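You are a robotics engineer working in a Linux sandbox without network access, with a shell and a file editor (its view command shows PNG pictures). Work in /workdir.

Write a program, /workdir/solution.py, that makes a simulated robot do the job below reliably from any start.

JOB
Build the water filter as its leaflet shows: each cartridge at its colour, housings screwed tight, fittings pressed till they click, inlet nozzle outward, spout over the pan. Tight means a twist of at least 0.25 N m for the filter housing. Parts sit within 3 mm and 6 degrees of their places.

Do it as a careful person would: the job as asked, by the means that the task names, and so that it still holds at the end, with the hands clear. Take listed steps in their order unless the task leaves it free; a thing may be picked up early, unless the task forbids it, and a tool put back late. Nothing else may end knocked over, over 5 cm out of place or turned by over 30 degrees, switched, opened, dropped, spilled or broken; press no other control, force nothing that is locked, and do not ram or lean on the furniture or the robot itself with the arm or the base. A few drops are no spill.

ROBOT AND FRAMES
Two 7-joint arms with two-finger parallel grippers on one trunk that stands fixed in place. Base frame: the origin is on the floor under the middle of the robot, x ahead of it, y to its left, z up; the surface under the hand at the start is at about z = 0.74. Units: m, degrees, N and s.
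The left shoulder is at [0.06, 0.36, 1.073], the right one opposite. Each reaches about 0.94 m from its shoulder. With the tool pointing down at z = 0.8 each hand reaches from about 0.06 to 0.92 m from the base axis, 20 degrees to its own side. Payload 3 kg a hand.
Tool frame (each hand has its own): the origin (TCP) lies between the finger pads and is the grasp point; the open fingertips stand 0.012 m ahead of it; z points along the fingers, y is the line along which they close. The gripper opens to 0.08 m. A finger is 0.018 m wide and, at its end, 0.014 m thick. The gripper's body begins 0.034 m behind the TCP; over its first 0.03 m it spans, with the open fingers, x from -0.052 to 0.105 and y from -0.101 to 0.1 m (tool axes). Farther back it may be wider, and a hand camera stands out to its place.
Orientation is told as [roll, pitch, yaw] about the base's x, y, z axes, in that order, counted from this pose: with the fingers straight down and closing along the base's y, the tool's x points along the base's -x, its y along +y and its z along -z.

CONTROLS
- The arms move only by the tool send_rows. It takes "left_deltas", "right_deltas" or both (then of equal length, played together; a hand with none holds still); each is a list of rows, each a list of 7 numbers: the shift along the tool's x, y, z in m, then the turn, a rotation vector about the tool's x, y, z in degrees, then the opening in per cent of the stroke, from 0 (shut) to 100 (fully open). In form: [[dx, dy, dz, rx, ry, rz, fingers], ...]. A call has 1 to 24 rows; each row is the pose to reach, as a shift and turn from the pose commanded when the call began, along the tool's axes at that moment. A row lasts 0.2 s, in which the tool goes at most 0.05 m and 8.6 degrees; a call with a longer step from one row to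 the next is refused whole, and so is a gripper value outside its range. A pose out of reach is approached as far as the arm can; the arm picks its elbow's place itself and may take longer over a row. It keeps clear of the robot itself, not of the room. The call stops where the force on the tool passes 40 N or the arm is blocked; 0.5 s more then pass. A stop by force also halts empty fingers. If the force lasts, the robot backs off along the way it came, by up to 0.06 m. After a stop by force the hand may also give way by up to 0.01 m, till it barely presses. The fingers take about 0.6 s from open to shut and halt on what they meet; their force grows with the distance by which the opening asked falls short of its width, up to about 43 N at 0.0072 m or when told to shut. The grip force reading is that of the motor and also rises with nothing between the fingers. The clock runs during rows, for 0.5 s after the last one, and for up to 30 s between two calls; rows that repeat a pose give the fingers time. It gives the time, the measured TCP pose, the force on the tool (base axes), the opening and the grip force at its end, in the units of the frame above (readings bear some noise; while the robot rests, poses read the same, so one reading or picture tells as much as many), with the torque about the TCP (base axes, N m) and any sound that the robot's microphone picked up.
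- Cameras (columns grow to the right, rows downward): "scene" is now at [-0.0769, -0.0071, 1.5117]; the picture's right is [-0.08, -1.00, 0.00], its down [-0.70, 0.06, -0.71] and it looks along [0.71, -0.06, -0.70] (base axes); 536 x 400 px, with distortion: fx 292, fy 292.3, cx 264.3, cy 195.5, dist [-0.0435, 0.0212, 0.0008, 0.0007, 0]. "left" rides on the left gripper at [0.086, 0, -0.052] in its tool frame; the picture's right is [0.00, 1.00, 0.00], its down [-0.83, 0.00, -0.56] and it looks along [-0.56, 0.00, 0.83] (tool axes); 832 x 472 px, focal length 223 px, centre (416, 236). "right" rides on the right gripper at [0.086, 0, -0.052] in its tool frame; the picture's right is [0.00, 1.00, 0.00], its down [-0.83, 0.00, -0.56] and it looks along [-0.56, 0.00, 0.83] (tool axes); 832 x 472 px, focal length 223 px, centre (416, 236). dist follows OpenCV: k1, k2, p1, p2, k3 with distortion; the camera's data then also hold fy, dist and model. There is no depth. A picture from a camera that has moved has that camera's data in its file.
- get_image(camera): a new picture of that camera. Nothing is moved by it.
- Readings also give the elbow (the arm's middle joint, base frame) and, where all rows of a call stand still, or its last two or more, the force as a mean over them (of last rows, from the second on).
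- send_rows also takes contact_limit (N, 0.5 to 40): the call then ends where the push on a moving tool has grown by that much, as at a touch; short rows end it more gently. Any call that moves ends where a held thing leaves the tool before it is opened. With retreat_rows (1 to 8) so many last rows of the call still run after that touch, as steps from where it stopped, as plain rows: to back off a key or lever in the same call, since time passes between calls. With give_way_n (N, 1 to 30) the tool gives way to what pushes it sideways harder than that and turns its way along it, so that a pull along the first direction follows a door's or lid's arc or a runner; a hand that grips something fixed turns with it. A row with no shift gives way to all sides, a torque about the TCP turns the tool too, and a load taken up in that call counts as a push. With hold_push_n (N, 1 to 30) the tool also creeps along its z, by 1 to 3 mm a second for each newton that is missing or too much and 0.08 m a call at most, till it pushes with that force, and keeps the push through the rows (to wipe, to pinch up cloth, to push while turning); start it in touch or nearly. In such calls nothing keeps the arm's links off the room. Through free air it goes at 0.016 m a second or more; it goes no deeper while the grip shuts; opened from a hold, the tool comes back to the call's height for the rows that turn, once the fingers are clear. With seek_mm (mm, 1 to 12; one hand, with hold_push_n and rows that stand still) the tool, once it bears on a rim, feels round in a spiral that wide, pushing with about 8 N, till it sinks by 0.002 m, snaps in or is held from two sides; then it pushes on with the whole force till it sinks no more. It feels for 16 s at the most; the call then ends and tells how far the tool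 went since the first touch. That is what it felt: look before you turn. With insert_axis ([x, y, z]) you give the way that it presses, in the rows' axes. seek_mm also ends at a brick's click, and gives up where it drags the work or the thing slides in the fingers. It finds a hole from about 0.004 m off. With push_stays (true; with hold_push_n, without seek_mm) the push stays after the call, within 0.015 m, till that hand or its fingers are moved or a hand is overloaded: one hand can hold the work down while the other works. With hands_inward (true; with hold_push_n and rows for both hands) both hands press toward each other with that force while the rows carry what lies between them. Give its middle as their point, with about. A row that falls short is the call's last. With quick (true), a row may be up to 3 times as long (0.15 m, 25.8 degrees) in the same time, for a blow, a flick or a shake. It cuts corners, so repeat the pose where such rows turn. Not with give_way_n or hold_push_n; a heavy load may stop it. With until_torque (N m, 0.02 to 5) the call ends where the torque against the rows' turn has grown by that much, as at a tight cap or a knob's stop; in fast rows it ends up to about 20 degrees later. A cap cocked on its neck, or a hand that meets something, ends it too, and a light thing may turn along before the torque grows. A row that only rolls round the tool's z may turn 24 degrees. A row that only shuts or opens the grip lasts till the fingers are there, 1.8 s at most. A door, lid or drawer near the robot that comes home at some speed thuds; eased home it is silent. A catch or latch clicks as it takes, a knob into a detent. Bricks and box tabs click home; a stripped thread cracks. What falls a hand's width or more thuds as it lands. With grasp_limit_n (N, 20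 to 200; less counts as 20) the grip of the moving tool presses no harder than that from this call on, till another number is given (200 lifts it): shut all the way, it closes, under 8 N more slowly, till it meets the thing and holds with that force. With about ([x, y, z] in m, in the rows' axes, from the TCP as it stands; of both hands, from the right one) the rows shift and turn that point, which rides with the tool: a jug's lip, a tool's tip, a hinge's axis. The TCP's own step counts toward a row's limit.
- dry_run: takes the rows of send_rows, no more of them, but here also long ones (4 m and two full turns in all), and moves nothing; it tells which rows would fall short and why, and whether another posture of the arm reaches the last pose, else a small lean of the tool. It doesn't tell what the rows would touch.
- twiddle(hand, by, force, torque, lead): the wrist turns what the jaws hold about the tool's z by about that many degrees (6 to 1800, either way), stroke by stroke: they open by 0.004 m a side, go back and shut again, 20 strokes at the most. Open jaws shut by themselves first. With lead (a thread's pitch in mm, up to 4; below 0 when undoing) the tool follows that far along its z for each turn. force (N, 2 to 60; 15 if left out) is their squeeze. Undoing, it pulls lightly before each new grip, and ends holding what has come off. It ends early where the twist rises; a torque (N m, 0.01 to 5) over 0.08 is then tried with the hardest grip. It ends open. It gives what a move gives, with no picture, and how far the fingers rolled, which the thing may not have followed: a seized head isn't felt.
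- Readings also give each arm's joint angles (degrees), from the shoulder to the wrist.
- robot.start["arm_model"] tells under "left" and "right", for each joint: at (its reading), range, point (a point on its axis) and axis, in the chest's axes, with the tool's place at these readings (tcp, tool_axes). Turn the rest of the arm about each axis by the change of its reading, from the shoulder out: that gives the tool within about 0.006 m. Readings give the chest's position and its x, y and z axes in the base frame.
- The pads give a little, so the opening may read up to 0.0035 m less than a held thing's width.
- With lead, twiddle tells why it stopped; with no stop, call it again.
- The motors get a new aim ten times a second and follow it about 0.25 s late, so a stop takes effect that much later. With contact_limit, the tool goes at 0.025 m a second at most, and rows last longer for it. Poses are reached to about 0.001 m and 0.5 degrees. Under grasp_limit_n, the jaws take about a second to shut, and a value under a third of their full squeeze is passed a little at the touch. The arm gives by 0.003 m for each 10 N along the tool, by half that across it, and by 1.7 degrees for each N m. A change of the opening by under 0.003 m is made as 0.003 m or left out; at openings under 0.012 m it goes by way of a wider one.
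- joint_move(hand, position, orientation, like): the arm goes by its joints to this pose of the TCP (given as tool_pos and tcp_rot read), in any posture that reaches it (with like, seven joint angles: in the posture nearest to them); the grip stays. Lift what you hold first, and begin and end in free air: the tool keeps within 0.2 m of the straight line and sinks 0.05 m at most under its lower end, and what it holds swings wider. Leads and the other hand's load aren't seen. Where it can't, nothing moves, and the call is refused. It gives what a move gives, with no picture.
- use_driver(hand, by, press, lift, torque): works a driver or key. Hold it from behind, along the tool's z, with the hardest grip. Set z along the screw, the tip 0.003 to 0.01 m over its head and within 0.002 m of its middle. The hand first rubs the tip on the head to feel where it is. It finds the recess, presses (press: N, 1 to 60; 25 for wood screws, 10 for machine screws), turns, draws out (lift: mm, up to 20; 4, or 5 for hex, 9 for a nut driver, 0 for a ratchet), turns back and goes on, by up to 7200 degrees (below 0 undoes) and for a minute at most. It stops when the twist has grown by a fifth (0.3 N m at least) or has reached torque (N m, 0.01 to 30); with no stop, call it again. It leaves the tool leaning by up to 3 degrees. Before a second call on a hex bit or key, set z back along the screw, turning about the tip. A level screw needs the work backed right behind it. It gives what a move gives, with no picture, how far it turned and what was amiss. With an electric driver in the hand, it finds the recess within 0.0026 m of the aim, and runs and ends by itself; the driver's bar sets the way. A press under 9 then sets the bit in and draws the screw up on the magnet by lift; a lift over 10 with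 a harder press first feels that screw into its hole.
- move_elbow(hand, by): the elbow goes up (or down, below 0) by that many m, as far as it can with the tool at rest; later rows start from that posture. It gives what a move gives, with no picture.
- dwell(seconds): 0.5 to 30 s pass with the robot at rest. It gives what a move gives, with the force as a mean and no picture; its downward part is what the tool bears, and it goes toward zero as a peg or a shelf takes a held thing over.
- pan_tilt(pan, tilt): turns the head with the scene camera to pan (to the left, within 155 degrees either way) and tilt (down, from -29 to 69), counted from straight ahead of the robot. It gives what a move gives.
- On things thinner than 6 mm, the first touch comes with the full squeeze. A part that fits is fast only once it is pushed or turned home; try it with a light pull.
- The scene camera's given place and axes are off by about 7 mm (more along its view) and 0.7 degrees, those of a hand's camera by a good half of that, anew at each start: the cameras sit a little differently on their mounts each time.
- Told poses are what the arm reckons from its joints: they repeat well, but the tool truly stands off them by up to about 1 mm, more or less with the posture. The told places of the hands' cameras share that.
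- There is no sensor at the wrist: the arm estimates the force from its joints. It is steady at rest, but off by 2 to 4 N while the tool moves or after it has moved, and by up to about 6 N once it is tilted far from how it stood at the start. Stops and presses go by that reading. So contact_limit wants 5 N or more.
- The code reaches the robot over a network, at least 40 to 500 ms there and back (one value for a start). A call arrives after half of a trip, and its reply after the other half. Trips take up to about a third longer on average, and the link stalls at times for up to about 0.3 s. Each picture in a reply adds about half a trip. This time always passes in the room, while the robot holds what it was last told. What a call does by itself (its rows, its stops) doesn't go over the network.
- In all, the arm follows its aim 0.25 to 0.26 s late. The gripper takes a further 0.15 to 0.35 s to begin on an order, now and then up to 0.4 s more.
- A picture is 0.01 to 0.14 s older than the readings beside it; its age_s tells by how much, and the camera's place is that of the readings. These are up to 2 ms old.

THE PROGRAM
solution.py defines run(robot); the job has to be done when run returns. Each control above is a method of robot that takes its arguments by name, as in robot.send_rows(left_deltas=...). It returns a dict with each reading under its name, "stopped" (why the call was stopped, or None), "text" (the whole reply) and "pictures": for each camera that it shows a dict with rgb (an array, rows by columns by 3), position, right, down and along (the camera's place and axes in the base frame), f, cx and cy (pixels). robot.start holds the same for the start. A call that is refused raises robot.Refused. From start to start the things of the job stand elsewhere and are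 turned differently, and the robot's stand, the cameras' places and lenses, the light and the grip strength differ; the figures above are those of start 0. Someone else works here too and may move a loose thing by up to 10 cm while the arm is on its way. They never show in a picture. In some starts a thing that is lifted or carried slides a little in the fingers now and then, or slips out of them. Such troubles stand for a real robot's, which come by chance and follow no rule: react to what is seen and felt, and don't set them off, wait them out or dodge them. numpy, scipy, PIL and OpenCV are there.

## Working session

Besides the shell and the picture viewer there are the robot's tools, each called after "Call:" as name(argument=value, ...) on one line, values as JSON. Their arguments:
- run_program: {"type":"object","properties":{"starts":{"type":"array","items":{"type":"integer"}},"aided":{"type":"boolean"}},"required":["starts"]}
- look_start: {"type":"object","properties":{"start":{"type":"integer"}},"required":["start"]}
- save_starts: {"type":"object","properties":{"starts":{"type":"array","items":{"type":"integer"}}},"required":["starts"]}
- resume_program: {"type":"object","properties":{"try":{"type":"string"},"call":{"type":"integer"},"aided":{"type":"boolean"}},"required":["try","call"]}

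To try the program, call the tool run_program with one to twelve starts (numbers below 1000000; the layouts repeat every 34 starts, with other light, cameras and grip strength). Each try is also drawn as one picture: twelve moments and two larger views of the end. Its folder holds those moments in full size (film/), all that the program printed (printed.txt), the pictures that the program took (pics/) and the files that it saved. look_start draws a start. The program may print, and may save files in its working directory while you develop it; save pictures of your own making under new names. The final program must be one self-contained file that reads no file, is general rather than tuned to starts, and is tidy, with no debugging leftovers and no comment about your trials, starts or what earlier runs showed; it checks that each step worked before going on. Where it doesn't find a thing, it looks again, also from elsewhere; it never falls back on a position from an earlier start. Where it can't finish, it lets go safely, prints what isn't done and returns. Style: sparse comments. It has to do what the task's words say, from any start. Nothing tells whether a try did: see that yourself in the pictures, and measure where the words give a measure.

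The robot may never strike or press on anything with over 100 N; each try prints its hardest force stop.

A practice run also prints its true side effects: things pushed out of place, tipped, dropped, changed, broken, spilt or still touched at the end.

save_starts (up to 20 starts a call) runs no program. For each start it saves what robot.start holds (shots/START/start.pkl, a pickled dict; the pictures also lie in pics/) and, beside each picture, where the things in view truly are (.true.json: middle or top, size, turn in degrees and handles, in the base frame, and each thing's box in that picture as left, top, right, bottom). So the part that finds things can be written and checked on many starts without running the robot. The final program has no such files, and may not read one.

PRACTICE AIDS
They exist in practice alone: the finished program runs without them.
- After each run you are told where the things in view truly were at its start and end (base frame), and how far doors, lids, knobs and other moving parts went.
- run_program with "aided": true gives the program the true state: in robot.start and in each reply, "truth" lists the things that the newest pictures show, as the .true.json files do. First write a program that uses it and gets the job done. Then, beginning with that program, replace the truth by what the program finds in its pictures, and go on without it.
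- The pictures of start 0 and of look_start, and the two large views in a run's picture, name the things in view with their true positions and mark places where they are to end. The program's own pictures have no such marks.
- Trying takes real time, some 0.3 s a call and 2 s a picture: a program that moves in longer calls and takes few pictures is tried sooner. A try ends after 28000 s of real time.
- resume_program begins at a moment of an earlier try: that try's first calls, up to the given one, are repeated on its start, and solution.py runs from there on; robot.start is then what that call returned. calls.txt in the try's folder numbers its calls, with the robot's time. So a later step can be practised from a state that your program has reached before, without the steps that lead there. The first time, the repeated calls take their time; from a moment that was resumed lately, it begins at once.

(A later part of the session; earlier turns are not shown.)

```bash
cd /workdir && cat src/d_arm.py src/e_bench.py
```

```text
# The arms.

DOWN = frame(np.diag([-1.0, 1.0, -1.0]))
EASY = np.radians([0, 20, 0, 100, 0, 60, -45])
PALM_CLOUD = Cloud(PALM, 0.01)
FINGER_CLOUD = Cloud(fingers(0)[4:], 0.004)


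class Trouble(Exception):
    """A step didn't go as it should."""


def hand_clearance(poses, gaps, obstacles, cap=0.02):
    """Room round the hand at each pose; its body counts as 2 mm thicker than it is."""
    room = PALM_CLOUD.clearance(poses, obstacles, cap + 0.002) - 0.002
    free = room > min(cap, 0) - 0.002
    out = np.broadcast_to(shift(np.multiply.outer(gaps, Y / 2)), poses.shape)[free]
    sides = np.array([poses[free] @ out, poses[free] @ turn(Z, 180) @ out])
    room[free] = np.minimum(room[free], FINGER_CLOUD.clearance(sides, obstacles, cap).reshape(2, -1).min(0))
    return room


class Arm:
    """One arm. Its anchor turns the poses it tells into the frame of the filter's base; its mount is the camera's pose on the tool."""

    def __init__(self, robot, side):
        self.robot, self.side, self.sign = robot, side, 1 if side == 'left' else -1
        model, picture = robot.start['arm_model'][side], robot.start['pictures'][side]
        chest = frame(np.array(robot.start['chest axes']).T, robot.start['chest position'])
        self.zero, self.limits = np.radians(model['at']), np.radians(model['range']).T
        self.limits[0, 3] = np.radians(30)
        self.pivots, self.axes = apply(chest, model['point']), unit(np.array(model['axis']) @ chest[:3, :3].T)
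        self.tool = chest @ frame(np.array(model['tool_axes']).T, model['tcp'])
        self.read(robot.start)
        u, _, v = np.linalg.svd(np.c_[picture['right'], picture['down'], picture['along']])
        self.anchor, self.mount, self.balance = SAME, inverse(self.told) @ frame(u @ v, picture['position']), np.ones(3)
        self.aim, self.opening, self.load, self.width, self.clicks = self.told, self.gap, None, 0.0, 0

    @property
    def pose(self):
        return self.anchor @ self.told

    def read(self, reply):
        get = lambda name: np.array(reply[f'{self.side}_{name}'])
        self.told = frame(Rotation.from_euler('xyz', get('tcp_rot'), degrees=True).as_matrix(), get('tool_pos')) @ DOWN
        self.gap, self.q = float(get('finger_gap')), np.radians(get('joint angles'))
        self.stopped, self.text = reply['stopped'], reply['text']

    def chain(self, q):
        """Tool poses, and each joint's pivot and axis, for rows of joint angles."""
        T, pivots, axes = self.anchor, [], []
        for pivot, axis, change in zip(self.pivots, self.axes, (q - self.zero).T):
            K = np.cross(np.eye(3), axis)
            R = np.eye(3) + np.sin(change)[:, None, None] * K + (1 - np.cos(change))[:, None, None] * (K @ K)
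            T = T @ frame(R, pivot - R @ pivot)
            pivots.append(T[:, :3, :3] @ pivot + place(T))
            axes.append(T[:, :3, :3] @ axis)
        return T @ self.tool, np.stack(pivots, 1), np.stack(axes, 1)

    def strain(self, q, easy=EASY):
        """How awkward postures are, and the slope of that."""
        weight = np.array([0.15, 0.1, 0.4, 0.1, 0.1, 0.1, 0.02])
        over = q - np.clip(q, self.limits[0] + 0.45, self.limits[1] - 0.45)
        return (weight * (q - easy) ** 2 + 6 * over ** 2).sum(-1), 2 * weight * (q - easy) + 12 * over

    def converge(self, goals, q, easy=None):
        """Joint angles for the goals, going on from q and drawn toward an easy posture; NaN where there are none."""
        q = np.array(np.broadcast_to(q, (len(goals), 7)))
        for k in range(15 if easy is None else 40):
            tool, pivots, axes = self.chain(q)
            error = np.c_[place(goals) - place(tool), 0.3 * rotvec(goals @ inverse(tool))]
            J = np.concatenate([np.cross(axes, place(tool)[:, None] - pivots), 0.3 * axes], 2)
            pull = -0.25 * self.strain(q, easy)[1] if k < 30 and easy is not None else 0 * q
            rest = error - (pull[:, None] @ J)[:, 0]
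            step = pull + (J @ np.linalg.solve(J.swapaxes(1, 2) @ J + 2e-4 * np.eye(6), rest[..., None]))[..., 0]
            step /= np.maximum(1, abs(step).max(1, keepdims=True) / 0.35)
            q = np.clip(q + step, *self.limits + [[0.1], [-0.1]])
        return np.where(norm(error)[:, None] < 0.001, q, np.nan)

    def balls(self, q):
        """Middles and radii of balls that cover the forearm and the wrist."""
        _, pivots, axes = self.chain(q)
        wrist, (forearm, across, down) = pivots[:, 5], -self.sign * axes[:, 4:].swapaxes(0, 1)
        wrist = wrist + across * ((pivots[:, 6] - wrist) * across).sum(1, keepdims=True)
        head = pivots[:, 6] + down * ((wrist - pivots[:, 6]) * down).sum(1, keepdims=True)
        balls = [(pivots[:, 3], 0.11), *[(head + down * t, 0.047) for t in (-0.04, 0, 0.03)], ((head + wrist) / 2, 0.052),
                 *[(wrist + across * t, 0.054) for t in (-0.015, 0.02, 0.055, 0.085)],
                 *[(wrist - forearm * t + across * side, r) for t, side, r in
                   ((0.05, 0.083, 0.05), (0.1, 0.075, 0.048), (0.15, 0.055, 0.05), (0.2, 0.015, 0.064), (0.25, 0, 0.064), (0.31, 0, 0.07))]]
        return np.stack([middle for middle, _ in balls], 1), np.array([radius for _, radius in balls])

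    def link_clearance(self, q, obstacles):
        middles, radii = self.balls(q)
        return (distance(obstacles, middles) - radii).min(1)

    def postures(self, goals, obstacles):
        """The easiest posture for each goal and its cost, which is infinite where there is none."""
        seeds = np.radians([[0, 20, 0, 100, j5, 60, j7] for j5, j7 in ((0, -45), (60, -160), (-60, 70), (60, 70), (-60, -160))])
        best, least, left = np.zeros((len(goals), 7)), np.full(len(goals), np.inf), np.arange(len(goals))
        for elbow in (0, -1, 1):
            easy = EASY + np.eye(7)[2] * elbow
            q = self.converge(np.repeat(goals[left], len(seeds), 0), np.tile(seeds, (len(left), 1)), easy)
            found, q = np.isfinite(q[:, 0]), np.nan_to_num(q)
            room = self.link_clearance(q, obstacles)
            cost = np.where(found & (room > 0.003), self.strain(q)[0] + np.clip(1 - room / 0.02, 0, 1), np.inf)
            k = cost.reshape(len(left), -1).argmin(1) + np.arange(len(left)) * len(seeds)
            best[left], least[left] = q[k], cost[k]
            left = left[np.isinf(cost[k]) & found.reshape(len(left), -1).any(1)]
            if not len(left):
                break
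        return best, least

    def clearance(self, poses, obstacles, cap=0.02):
        room = hand_clearance(poses, max(self.gap, self.opening), obstacles, cap)
        if self.load:
            room = np.minimum(room, self.load.kind.cloud.clearance(poses @ self.load.pose, obstacles, cap))
        return room

    def call(self, control, aim=None, **arguments):
        """Use a control and keep track of the commanded pose, of clicks and of the load; True if the arm got there."""
        try:
            self.read(getattr(self.robot, control)(**arguments))
        except self.robot.Refused as refusal:
            raise Trouble(f'{control} was refused: {refusal}')
        arrived = not self.stopped and 'out of reach' not in self.text
        self.aim = aim if arrived and aim is not None else self.told
        self.clicks += any(line.startswith('heard') and ('snap' in line or 'click' in line) for line in self.text.splitlines())
        if self.load and ('left the tool' in (self.stopped or '') or self.gap < self.width / 2):
            self.let_go().lose()
            raise Trouble('the part slipped out of the fingers')
        return arrived

    def hold(self, part, pose):
        self.load, self.width, part.pose, part.held = part, self.gap, pose, True

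    def let_go(self):
        part, self.load = self.load, None
        part.pose, part.held = self.pose @ part.pose, False
        return part

    def slide(self, goal, step=0.02, **options):
        """Go straight to the goal, by that far a row; True if nothing stopped the arm."""
        start, goal = self.aim, inverse(self.anchor) @ goal
        n = int(max(norm(place(goal) - place(start)) / step, norm(rotvec(goal @ inverse(start))) / 0.1)) + 1
        for poses in np.array_split(between(start, goal, np.arange(1, n + 1) / n), (n + 23) // 24):
            steps = inverse(self.aim) @ poses
            rows = np.c_[place(steps), np.degrees(rotvec(steps)), np.full(len(steps), min(100, self.opening / 0.0008))]
            if not self.call('send_rows', poses[-1], **{self.side + '_deltas': rows.tolist()}, **options):
                return False
        return True

    def glide(self, goal, obstacles):
        """Go straight to the goal: briskly in free air, and feeling for a touch where room is short."""
        poses = between(self.pose, goal, np.linspace(0, 1, int(norm(place(goal) - place(self.pose)) / 0.004) + 2))
        tight = ndimage.maximum_filter1d(self.clearance(poses, obstacles, 0.006) < 0.005, 3)[1:]
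        for k in np.flatnonzero(np.r_[tight[1:] != tight[:-1], True]):
            if not self.slide(poses[k + 1], **({'step': 0.003, 'contact_limit': 9} if tight[k] else {})):
                raise Trouble(f'the arm was stopped on its way: {self.stopped}')

    def lower(self, goal, force):
        """Go down toward the goal, and past it, till the push reaches the force; how far above the goal that is."""
        end = lifted(goal, -0.005 - force * 0.00035)
        self.slide(end, max(0.0008, norm(place(end) - place(self.anchor @ self.aim)) / 23.5), contact_limit=force)
        return self.pose[2, 3] - goal[2, 3]

    def grip(self, opening):
        self.opening = opening
        self.slide(self.anchor @ self.aim)

    def look(self):
        self.call('dwell', self.aim, seconds=0.5)
        return View(self, self.robot.get_image(camera=self.side)['pictures'][self.side])

    def way_out(self, pose, obstacles):
        """The way up from a pose that has the most room, per unit of height, and how high it stays free."""
        rises = np.arange(0, 0.3, 0.008)
        ways = np.array([Z, Z - X * 0.4, Z - X, Z + Y * 0.5, Z - Y * 0.5, Z - X * 0.7 + Y, Z - X * 0.7 - Y, Z + X * 0.4])
        rooms = []
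        for way in ways:
            rooms.append(self.clearance(shift(np.outer(rises, way)) @ pose, obstacles, 0.008))
            if rooms[-1].min() >= min(0.006, rooms[-1][0] - 0.001):
                return way, np.inf
        k = np.argmax([room[1:].min() for room in rooms])
        tight = rooms[k] < min(0.0005, rooms[k][0] - 0.001)
        return ways[k], pose[2, 3] + rises[tight][0] - 0.008 if tight.any() else np.inf

    def route(self, goal, q, obstacles, least):
        """Poses and postures that lead to the goal through free air, above the least height but no higher than need be.

        The first and the last leg are straight; the joints turn evenly in those between.
        """
        ends, postures = np.array([self.pose, goal]), np.array([self.q, q])
        ways, ceilings = (np.array(x) for x in zip(*[self.way_out(end, obstacles) for end in ends]))
        tight = min(0.008, self.link_clearance(postures, obstacles).min() - 0.005)
        heights = sorted([0, *np.arange(0.8, 1.07, 0.02), 1.1, 1.15], key=lambda height: (height < least, abs(height - least)))
        for back, height in [(0, h) for h in heights] + list(itertools.product((0.1, 0.2, 0.3), (0.96, 1.02, 1.08, 1.15))):
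            raised = shift(ways * np.maximum(np.minimum(height, ceilings) - ends[:, 2, 3], 0)[:, None]) @ ends
            over = self.converge(raised, postures)
            if np.isnan(over).any():
                raised = shift(-0.4 * np.maximum(raised[:, 2, 3] - ends[:, 2, 3], 0)[:, None] * X) @ raised
                over = self.converge(raised, postures)
                legs = np.vstack([between(a, b, np.linspace(0.1, 1, 20)) for a, b in zip(ends, raised)])
                if np.isnan(over).any() or self.clearance(legs, obstacles).min() < 0.004:
                    continue
            drawn = self.converge(shift(-np.clip(raised[:, 0, 3] + 0.2, 0, back)[:, None] * X) @ raised, over)
            stops = np.array([over[0], *drawn[np.isfinite(drawn[:, 0]) & (back > 0)], over[1]])
            path = np.vstack([np.linspace(a, b, int(abs(b - a).max() / 0.025) + 2) for a, b in zip(stops, stops[1:])])
            poses = self.chain(path)[0]
            near = norm(place(poses)[:, None] - place(raised)) + 0.1 * norm(rotvec(poses[:, None] @ inverse(raised)))
            if self.link_clearance(path, obstacles).min() > tight and \
                    (self.clearance(poses, obstacles) >= np.minimum(0.004 + 0.3 * near.min(1), 0.014)).all():
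                return raised, stops
        return None, None

    def rise(self, obstacles, height=0.93):
        way, ceiling = self.way_out(self.pose, obstacles)
        if min(height, ceiling) > self.pose[2, 3] + 0.002:
            self.glide(shift(way * (min(height, ceiling) - self.pose[2, 3])) @ self.pose, obstacles)

    def fly(self, goal, q, obstacles, least=0.0):
        """Go to the place from which a straight leg leads down to the goal; False if there is no way."""
        raised, stops = self.route(goal, q, obstacles, least)
        if raised is None:
            return False
        if norm(place(raised[0]) - place(self.pose)) > 0.002:
            self.glide(raised[0], obstacles)
        path = [p for a, b in zip(stops, stops[1:]) if abs(b - a).max() > 0.02
                for p in np.linspace(a, b, int(abs(b - a).max() / 1.2) + 2)[1:]] or stops[-1:]
        for pose, like in zip([*self.chain(np.array(path))[0][:-1], raised[1]], path):
            told = inverse(self.anchor) @ pose
            orientation = Rotation.from_matrix((told @ DOWN)[:3, :3]).as_euler('xyz', degrees=True)
            if not self.call('joint_move', told, hand=self.side, position=place(told).tolist(),
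                             orientation=orientation.tolist(), like=np.degrees(like).tolist()):
                raise Trouble(f'the arm was stopped on its way: {self.stopped}')
        return True

    def reach(self, goals, costs, obstacles, height=0.0):
        """Go to that height above the cheapest of the goals that the arm can get to; which one that is."""
        ranked = np.argsort(costs)[:min(480, np.isfinite(costs).sum())]
        for order in (ranked[k:k + 60] for k in range(0, len(ranked), 60)):
            q, strain = self.postures(goals[order], obstacles)
            q = self.converge(lifted(goals[order], height), q)
            totals = np.nan_to_num(costs[order] + 0.5 * strain + 0.1 * abs(q - self.q).max(1), nan=np.inf, posinf=np.inf)
            for k in np.argsort(totals)[:min(3, np.isfinite(totals).sum())]:
                goal = lifted(goals[order[k]], height)
                if self.fly(goal, q[k], obstacles):
                    if norm(place(goal) - place(self.pose)) > 0.002:
                        self.glide(goal, obstacles)
                    return order[k]
        raise Trouble('the place is out of reach')

    def solids(self):
        """The arm, roughly, as an obstacle for the other one."""
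        pivots = self.chain(self.q[None])[1][0] * 1e3
        joints = [pivots[0], pivots[3], pivots[5], pivots[6]]
        return moved(self.pose, PALM + fingers(self.gap)) + [rod(a, b, 150, 'any') for a, b in zip(joints, joints[1:])]


# What is on the bench, and finding it.

LARGE = [CARTRIDGES[2], HOUSING, CARTRIDGES[1], CARTRIDGES[0], SPOUT]
SMALL = [RING, COLLAR, PAN, KNOB, LINK, GRID, ELBOW, SIEVE, VALVE, STOPPER]


class Part:
    """One part: its pose is None while it is missing, and counts from the tool while it is held.

    last is where it went missing, failed the tool poses with which it couldn't be taken, stage how it was last set down,
    pushes how often it was pressed or screwed in its seat, and fast whether that took.
    """

    def __init__(self, kind):
        self.kind, self.pose, self.last, self.failed, self.stage, self.pushes = kind, None, None, [], None, 0
        self.held = self.fast = self.fitted = False

    def solids(self):
        return moved(self.pose, self.kind.solids)

    def lose(self):
        self.pose, self.last, self.stage = None, self.pose, None


class Bench:
    def __init__(self):
        self.parts = [Part(kind) for kind in LARGE + SMALL for _ in range({HOUSING: 3, RING: 3, LINK: 2}.get(kind, 1))]

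    def placed(self, *without):
        return [p for p in self.parts if p.pose is not None and not p.held and p not in without]

    def loose(self, *without):
        return [p for p in self.placed(*without) if not p.fitted]

    def known(self, *without):
        return FIXED + [solid for p in self.placed(*without) for solid in p.solids()]

    def unsure(self):
        """Where the tall parts that are missing may be."""
        solids = moved(SPOUT.homes[0], SPOUT.solids) if self.missing(SPOUT) else []
        for last in (p.last for p in self.missing() if p.kind in LARGE):
            anywhere = block((-380, 240), (-440, 640), (740, 875), 'any')
            solids.append(anywhere if last is None else post(740, 875, 300, 'any', at=place(last)[:2] * 1e3))
        return solids

    def missing(self, kind=None):
        return [p for p in self.parts if p.pose is None and kind in (None, p.kind)]

    def taken(self, point):
        """Whether a point lies in or right at a known part, its hollows included."""
        parts = self.known()[len(FIXED):]
        return distance(ROOM[1:] + [Solid(s.pose, s.half, '', s.is_round) for s in parts], point) < 0.002

    def sweep(self, kind, views, area, tries, least):
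        """Look for the missing parts of one kind: on their stands, and wherever their colour shows in the area."""
        grid = lattice(*area, (0.744, 0.79 + min(kind.radius, 0.07)), 0.004)
        for home in kind.homes:
            if self.missing(kind) and not self.taken(apply(home, kind.points[0])):
                search = Search(kind, views, self.known(), place(home), 0.01)
                found = search.best([], [home])
                if found and found.edges > 0.38 and found.seen > 0.5 and mismatch(kind, home, found.pose)[0] < 0.006:
                    self.missing(kind)[0].pose = search.rested(found).pose
        if not self.missing(kind):
            return
        for spot in hot_spots([Window(view, self.known()) for view in views], kind.key, grid, 40):
            if self.missing(kind) and tries >= 0 and not self.taken(spot):
                search = Search(kind, views, self.known(), spot, kind.radius)
                found = search.best(search.around(spot))
                if found and found.quality > least and not self.taken(place(found.pose)):
                    self.missing(kind)[0].pose = search.rested(found).pose
                else:
                    tries -= 1

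    def take_stock(self, views, area=((-0.36, 0.24), (-0.56, 0.6))):
        for kinds, tries, least in ((LARGE, 1, 0.55), (LARGE, 2, 0.48), (SMALL, 2, 0.6), (SMALL, 3, 0.54), (LARGE + SMALL, 6, 0.46)):
            for kind in kinds:
                if self.missing(kind):
                    self.sweep(kind, views, area, tries, least)
```

```bash
cd /workdir && cat src/f_plan.py src/g_eyes.py
```

```text
# Choosing where to look from, and how to take a part so that it can be put where it has to go.


def viewpoints(arm, centre, size, screens, obstacles, others):
    """Tool poses from which the camera sees a thing past the screens, and from another side than the other eyes; with costs."""
    sides = [Z] + [(turn(Z, a) @ turn(Y, t))[:3, 2] for t in (20, 38, 55) for a in range(0, 360, 30)]
    eyes = np.array([centre + side * (0.115 + size) * k for side in sides for k in (1, 1.3, 1.7, 2.2)])
    probes = centre + DIRECTIONS[:100:5] * size * 0.6
    probes = probes[distance(screens, probes) > 0] if (distance(screens, probes) > 0).any() else probes
    costs = 6 * (cast(screens, eyes[:, None], probes - eyes[:, None]) < 0.98).mean(1) + 2 * np.log(norm(eyes - centre))
    for other in others:
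        costs += 3 * np.clip(1 - angle(eyes - centre, other - centre) / 55, 0, 1)
    turns = np.array([turn(Z, yaw) @ turn(Y, pitch) @ DOWN for yaw in range(0, 360, 30) for pitch in (0, 28)])
    tools = (shift(eyes)[:, None] @ turns @ shift(-place(arm.mount))).reshape(-1, 4, 4)
    costs = np.repeat(costs, len(turns)) + 0.3 * (1 + tools[:, 2, 2] > 0.01)
    local = apply(inverse(tools), probes)
    q = apply(inverse(arm.mount), local)
    hidden = cast(fingers(arm.gap) + PALM[:2], place(arm.mount), local - place(arm.mount)) < 1
    costs += 6 * (hidden | (abs(q[..., :2]) > q[..., 2:] * (1.3, 0.8)).any(-1)).mean(1)
    costs += 2 * norm(place(tools) - place(arm.pose)) + 0.35 * norm(rotvec(tools @ inverse(arm.pose)))
    best = np.argsort(costs)[:1200]
    best = best[arm.clearance(tools[best], obstacles) > 0.018]
    return tools[best], costs[best]


def comfort(rise):
    """The cost of a tool's lean, from how much its fingers point up: none straight down, and infinite from below."""
    lean = np.degrees(np.arccos(np.clip(-rise, -1, 1)))
    return np.where(lean < 100, (lean / 60) ** 2 + np.maximum(lean - 90, 0), np.inf)


def pad_depth(points):
    """How far points in the tool's frame lie inside the edges of the pads."""
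    return np.minimum(0.009 - abs(points[..., 0]), np.minimum(points[..., 2] + 0.006, 0.012 - points[..., 2]))


def holds(grips, pose, lean):
    """Families of tool poses, in a part's frame, that put the pads on its grips and differ in place only; with costs."""
    up = pose[2, :3]
    level = unit(np.cross(Z, up) + 1e-6 * X)
    for line, width, axis in grips:
        across = [axis, -axis] if axis is not None else turn(Z, np.arange(0, 360, 15))[:, :3, :3] @ level
        length, along = norm(line[1] - line[0]), unit(line[1] - line[0])
        points = np.linspace(*line, int(length / 0.001) + 1)
        places = line.mean(0) + along * np.linspace(-1, 1, 23 if length > 0.005 else 29)[:, None] * (length / 2 + 0.012)
        for y in (y for y in across if abs(up @ y) < 0.6):
            aside = np.cross(y, along)
            tcps = (places[:, None] + aside * np.arange(-0.008, 0.009, 0.002)[:, None]).reshape(-1, 3)
            for R in turn(y, np.arange(0, 360, 15 if abs(up[2]) > 0.8 else 7.5))[:, :3, :3] @ np.c_[aside, y, along]:
                if -up @ R[:, 2] > np.cos(np.radians(lean)):
                    depth = pad_depth((points - tcps[:, None]) @ R)
                    span = np.clip(depth / 0.002, 0, 1).sum(1) * 0.001
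                    costs = 2 * np.clip(1 - span / min(length + 0.001, 0.013), 0, 1) + 2 * abs(up @ y)
                    costs += 2 * np.clip(1 - depth.max(1) / 0.007, 0, 1) ** 2 + 20 * abs((tcps - line[0]) @ aside)
                    costs += 15 * norm(np.cross(tcps, up)) + 15 * np.maximum(tcps @ up, 0)
                    costs += np.clip(1 - pad_depth((points - up * 0.004 - tcps[:, None]) @ R).max(1) / 0.004, 0, 1.5)
                    fit = (depth.max(1) > min(0.0022, length / 5)) & (span > (min(0.0045, length / 2) if length > 0.005 else 0))
                    if fit.any():
                        yield frame(R, tcps[fit]), costs[fit], width, line.mean(0)


def room_cost(room):
    return np.where(room > 0.0003, 1.5 * np.clip(1 - room / 0.003, 0, 1) ** 2 + 0.4 * np.clip(1 - room / 0.008, 0, 1), np.inf)


def way_in(tools, gaps, obstacles, heights=(0, 0.007, 0.018, 0.035, 0.06)):
    """The least room round the open hand on its way straight down to each pose."""
    room = np.full(len(tools), 0.008)
    for height in heights:
        free = room > 0
        room[free] = np.minimum(room[free], hand_clearance(lifted(tools[free], height), gaps[free], obstacles, 0.008))
    return room


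def leading(groups, costs, count):
    """The cheapest few of each group, by index."""
    order = np.lexsort((costs, groups))
    rank = np.arange(len(order)) - np.searchsorted(groups[order], groups[order])
    return order[(rank < count) & np.isfinite(costs[order])]


class Plan:
    """How to move a part: the tool's pose on it before and after closing, the width and the opening there, and where it may go."""

    def __init__(self, cost, part, arm, posture, tool, closed, width, gap, goals):
        self.cost, self.part, self.arm, self.posture, self.stage = cost, part, arm, posture, None
        self.tool, self.closed, self.width, self.gap, self.goals = tool, closed, width, gap, goals


class Planner:
    """Plans for one part as it lies now, up to some lean of the tool. Rough ones may take it endwise or askew."""

    def __init__(self, part, obstacles, arms, lean=92, rough=False):
        self.part, self.obstacles, self.arms, self.costs = part, obstacles, arms, np.zeros(0)
        kind, pose, families = part.kind, part.pose, []
        for tools, costs, width, middle in holds(kind.grips + kind.tips * rough, pose, lean):
            for skew in (0, -15, 15, -30, 30) if rough and abs(pose[2, 2]) < 0.8 and kind.radius < 0.04 else (0,):
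                families.append((about(middle, turn(pose[2, :3], skew)) @ tools, tools, costs + abs(skew) / 20, costs * 0 + width))
        if not families:
            return
        middles, slack = np.array([frame(tools[0, :3, :3], place(tools).mean(0)) for tools, *_ in families]), 0.009 + kind.radius / 3
        likely = PALM_CLOUD.clearance(pose @ middles, obstacles, 1e-4 - slack) > -slack
        families = [family for family, keep in zip(families, likely) if keep] or families[:1]
        tools, closed, costs, widths = (np.concatenate(column) for column in zip(*families))
        family = np.repeat(np.arange(len(families)), [len(f[0]) for f in families])
        costs += 1.5 * np.clip(1 - distance(kind.solids, place(closed @ arms[0].mount)) / 0.05, 0, 1)
        for failed in part.failed:
            costs += 1.5 * (norm(rotvec(pose @ tools @ inverse(failed))) < 0.3)
        k = np.flatnonzero(hand_clearance(pose @ tools, widths + 0.005, obstacles, 0.001) > 0.0003)
        k = k[hand_clearance(closed[k], widths[k] + 0.0005, kind.solids, 0.001) > -0.0003]
        k = k[leading(family[k], costs[k] + RANDOM.uniform(0, 0.4, len(k)), 8 if rough else 20)]
        gaps = np.minimum(0.08, widths[k] + np.array([0.024, 0.016, 0.01, 0.006])[:, None])
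        totals = np.array([cost + room_cost(way_in(pose @ tools[k], gap, obstacles + moved(pose, kind.solids)))
                           for gap, cost in zip(gaps, (0.1, 0, 0.25, 0.7))])
        self.tools, self.closed, self.widths, self.family = tools[k], closed[k], widths[k], family[k]
        self.costs, self.gaps = totals.min(0) + costs[k] + comfort((pose @ tools[k])[:, 2, 2]), gaps[totals.argmin(0), np.arange(len(k))]
        first, strains = leading(self.family, self.costs, 1), np.full(len(families), np.inf)
        if len(first):
            strains[self.family[first]] = np.min([arm.postures(pose @ self.tools[first], obstacles)[1] for arm in arms], 0)
        self.strains = strains[self.family]

    def best(self, targets, extra, lean=1.0):
        """The cheapest plan that brings the part to one of the targets, or None. The lean at the target is weighted."""
        if not len(targets) or not len(self.costs):
            return None
        bounds = self.costs[:, None] + lean * comfort(targets[:, 2, :3] @ self.closed[:, :3, 2].T).T + extra
        hopes = bounds + 0.5 * self.strains[:, None] + RANDOM.uniform(0, 0.3, bounds.shape)
        order = np.argsort(hopes, None)[:np.isfinite(hopes).sum()]
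        plans, tried = [], set()
        for first in range(0, min(len(order), 20000), 1000):
            k, t = np.unravel_index(order[first:first + 1000], bounds.shape)
            if plans and min(plan.cost for plan in plans) < hopes[k, t].min() + 1.5:
                break
            room = way_in(targets[t] @ self.closed[k], np.minimum(0.08, self.widths[k] + 0.007), self.obstacles)
            costs, pairs = bounds[k, t] + room_cost(room), self.family[k] * len(targets) + t
            best = sorted((n for n in leading(pairs, costs, 1) if pairs[n] not in tried), key=(costs + 0.5 * self.strains[k]).__getitem__)[:60]
            tried.update(pairs[best])
            plans += self.reachable(costs[best], k[best], targets[t[best]], (targets, extra)) if best else []
        return min(plans, key=lambda plan: plan.cost, default=None)

    def reachable(self, costs, chosen, targets, goals):
        plans = []
        ends = np.stack([self.part.pose @ self.tools[chosen], targets @ self.closed[chosen]], 1).reshape(-1, 4, 4)
        for arm in self.arms:
            q, strain = arm.postures(ends, self.obstacles)
            above = arm.converge(lifted(ends, 0.04), q).reshape(-1, 2, 7)
            totals = costs + 0.5 * strain.reshape(-1, 2).sum(1) + 0.15 * np.ptp(above, axis=1).max(1)
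            plans += [Plan(total, self.part, arm, postures[0], self.tools[k], self.closed[k], self.widths[k], self.gaps[k], goals)
                      for total, k, postures in zip(totals, chosen, above) if np.isfinite(total)]
        return plans


# Looking about with both arms. A survey pose is the tool's place in mm, its yaw and its pitch.

SURVEY = {'left': [(-44, 51, 935, 0, 9), (23, 126, 969, -60, 0), (50, 301, 958, 0, 14), (128, 294, 939, -170, 34), (128, 81, 909, 180, 34)],
          'right': [(-64, -52, 935, 0, 9), (-17, -147, 970, 60, 0), (-58, -281, 923, 0, 19), (118, -325, 950, 170, 34), (148, -122, 960, 180, 35)]}
OUTSKIRTS = {'left': [(0, 470, 930, 0, 25), (-200, 400, 930, 30, 30), (-210, 200, 920, 0, 30), (-150, 30, 920, -60, 30)],
             'right': [(-170, -480, 930, 0, 25), (-200, -330, 930, -30, 30), (-210, -170, 920, 0, 30), (-150, -30, 920, 60, 30)]}


class Lookout:
    """Keeps track of the bench. One arm works at a time while the other is parked."""

    def __init__(self, robot):
        self.arms, self.bench = [Arm(robot, side) for side in ('left', 'right')], Bench()
        self.arm = self.arms[1]

    def obstacles(self, *without):
        return self.bench.known(*without) + [solid for arm in self.arms if arm is not self.arm for solid in arm.solids()]

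    def park(self):
        rests = self.arm.anchor @ shift(np.array([0.3, 0.36 * self.arm.sign, 1.15]) + np.outer((0, 0.05, 0.1), X)) @ DOWN
        self.arm.rise(self.obstacles())
        self.arm.reach(rests, np.arange(3), self.obstacles() + self.bench.unsure())

    def use(self, arm):
        if arm is not self.arm:
            self.park()
            self.arm = arm
        return arm

    def handy(self, point):
        return min(self.arms, key=lambda arm: max(0.76, norm(apply(arm.anchor, arm.pivots[0]) - point)) + 0.01 * (arm is not self.arm))

    def tour(self, arm, stops):
        views = []
        self.use(arm).rise(self.obstacles())
        arm.grip(0.08)
        for *at, yaw, pitch in stops[arm.side]:
            obstacles = self.obstacles() + self.bench.unsure()
            tools = lifted(shift(np.array(at) / 1e3) @ turn(Z, yaw) @ turn(Y, pitch) @ DOWN, np.arange(4) * 0.025)
            try:
                arm.reach(tools, np.where(arm.clearance(tools, obstacles) > 0.012, np.arange(4), np.inf), obstacles)
                views.append(arm.look())
            except Trouble:
                arm.rise(self.obstacles())
        return views

    def begin(self, robot):
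        """Find the base, calibrate both cameras on it and take stock."""
        base, match = find_base([View(arm, robot.start['pictures'][arm.side]) for arm in self.arms])
        for back in (0.1, -0.05) if match < 0.6 else ():
            for arm in self.arms:
                arm.slide(shift(0.55 - back, 0.22 * arm.sign, 1.1) @ DOWN)
            base, match = max(find_base([arm.look() for arm in self.arms]), (base, match), key=lambda found: found[1])
        if match < 0.4:
            raise Trouble("the filter's base isn't to be seen")
        for arm in self.arms:
            arm.anchor = inverse(base)
        views = []
        for arm in self.arms:
            for _ in range(3):
                own = self.tour(arm, SURVEY)
                if len(own) > 2 and calibrate(arm, own) > 0.5:
                    break
            views += own
        self.bench.take_stock(views)
        if self.bench.missing():
            self.bench.take_stock(views + [view for arm in self.arms[::-1] for view in self.tour(arm, OUTSKIRTS)])

    def observe(self, centre, size, count, views=(), *without):
        """Views of a place from several sides, beginning with the given ones."""
        arm, views = self.use(self.handy(centre)), list(views)
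        obstacles = self.obstacles() + self.bench.unsure()
        while len(views) < count:
            eyes = [place(view.pose) for view in views]
            arm.reach(*viewpoints(arm, centre, size, self.bench.known(*without), obstacles, eyes), obstacles)
            views.append(arm.look())
        return views

    def register(self, views, point):
        """Set the working arm's anchor afresh by the sockets and labels. If the base has slid, the other arm's follows."""
        cover = self.bench.known()[len(FIXED):] + SLAB + MOUNTS
        if self.arm.load:
            cover += moved(self.arm.pose, self.arm.load.solids())
        pairs = [(Window(view, cover, np.array([0, 0, 0.79]), 0.18), SOCKETS + LABELS) for view in views if view.arm is self.arm]
        pairs = [pair for pair in pairs if not pair[0].empty]
        if pairs:
            cameras = inverse(np.array([window.pose for window, _ in pairs]))
            slid = lambda x: shift(x[:3]) @ about(point, spin(Z * x[3]))
            x, edges = align(pairs, lambda x: cameras @ slid(x), (0.002, 0.002, 1e-6, 0.01), (5, 4, 3, 2, 1.5, 1.5))
            if edges.sum() > 40 and edges.mean() > 0.35:
                for arm in self.arms if norm(x[:2]) > 0.002 else [self.arm]:
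                    arm.anchor = inverse(slid(x)) @ arm.anchor

    def locate(self, part, views, resting):
        """Fit a part afresh near where it should be; it goes missing if it isn't there."""
        search = Search(part.kind, views, self.bench.known(part), place(part.pose), 0.02)
        size = min(0.005, part.kind.radius / 4)
        starts = nudge(part.pose, RANDOM.normal(0, 1, (400, 6)) * np.repeat([size, size / part.kind.radius], 3))
        found = search.best(starts, [part.pose])
        if not found or found.quality < 0.4:
            part.lose()
            raise Trouble(f"the {part.kind.name} isn't where it was")
        part.pose = part.kind.nearest((search.rested(found) if resting else found).pose, part.pose)

    def check(self, part, resting=False):
        """See where a part has come to be: from where the hand is, and from another side."""
        views = self.observe(place(part.pose), part.kind.radius, 2, [self.arm.look()], part)
        if not resting:
            self.register(views, place(part.pose))
        self.locate(part, views, resting)

    def audit(self, view):
        """Make sure that the tall parts are still where they were."""
        gone = []
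        for part in (p for p in self.bench.loose() if p.kind in LARGE):
            search = Search(part.kind, [view], self.bench.known(part), place(part.pose), 0.01)
            found = search.refine(part.pose, reaches=(3, 2, 1.5)) if search.windows else None
            if found and found.seen > 0.6 and found.edges < 0.25 and found.fill < 0.05:
                gone.append(part)
        for part in gone:
            part.lose()
        if gone:
            raise Trouble('things have been moved')

    def inspect(self):
        """Fit the held part in the fingers. One view hardly tells depth, so the likely ways for it to move come first."""
        arm, part, view = self.arm, self.arm.load, self.arm.look()
        prior, (_, closing, ahead) = arm.pose @ part.pose, arm.pose[:3, :3].T
        search = Search(part.kind, [view], self.bench.known(), place(prior), 0.03, loose=False)
        if not search.windows:
            return view
        across, down = np.cross(unit(place(prior) - place(view.pose)), closing), closing * closing[2] - Z
        guesses = [(across * mm, 0.012 * mm * mm) for mm in (0, 1.5, -1.5, 3, -3)]
        guesses += [(way * mm, doubt) for way, doubt in ((down, 0.1), (ahead, 0.16)) for mm in (3, 6, 9, 13, 17)]
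        found = [search.refine(shift(step / 1e3) @ prior, (5e-4, 3e-4, 5e-4, 0.008, 0.012, 0.008), arm.pose) for step, _ in guesses]
        best = found[np.argmax([1.5 * f.edges + 0.5 * f.fill - doubt for f, (_, doubt) in zip(found, guesses)])]
        if best.edges < 0.5:
            doubt = lambda poses: 0.5 * norm(rotvec(poses @ inverse(prior))) + 15 * norm(place(poses) - place(prior))
            steps = RANDOM.normal(0, 1, (1500, 6)) * (0.003, 0.0003, 0.004, 0.06, 0.3, 0.1)
            trials = arm.pose @ shift(steps[:, :3]) @ spin(steps[:, 3:]) @ part.pose
            for trial in (prior, *trials[np.argsort(doubt(trials) - search.merit(trials))[:5]]):
                other = search.refine(trial, (0.001, 4e-4, 0.001, 0.03, 0.06, 0.04), arm.pose)
                if other.edges - doubt(other.pose) > best.edges - doubt(best.pose) + 0.06 and other.fill > best.fill - 0.1:
                    best = other
        if best.edges > 0.28:
            part.pose = inverse(arm.pose) @ best.pose
        elif best.fill < 0.3 and best.seen > 0.3:
            raise Trouble(f"the {part.kind.name} isn't to be seen in the fingers")
        return view

    def search(self, part):
        """Look for a missing part: round where it was, then over the whole bench, then closely from place to place."""
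        kind, wanted = part.kind, len(self.bench.missing(part.kind))
        places = [] if part.last is None else [place(part.last)[:2]]
        places += [None, *itertools.product((0.16, 0.02), (-0.32, -0.16, 0, 0.16, 0.32))]
        for at in places:
            if at is None:
                views = [view for arm in self.arms for stops in (SURVEY, OUTSKIRTS) for view in self.tour(arm, stops)]
                self.bench.take_stock(views)
            else:
                views = self.observe(np.array([min(at[0], 0.17), at[1], 0.77]), 0.08, 3)
                for least in (0.58, 0.47):
                    self.bench.sweep(kind, views, [(middle - 0.17, middle + 0.17) for middle in at], 3, least)
            if len(self.bench.missing(kind)) < wanted:
                return
```

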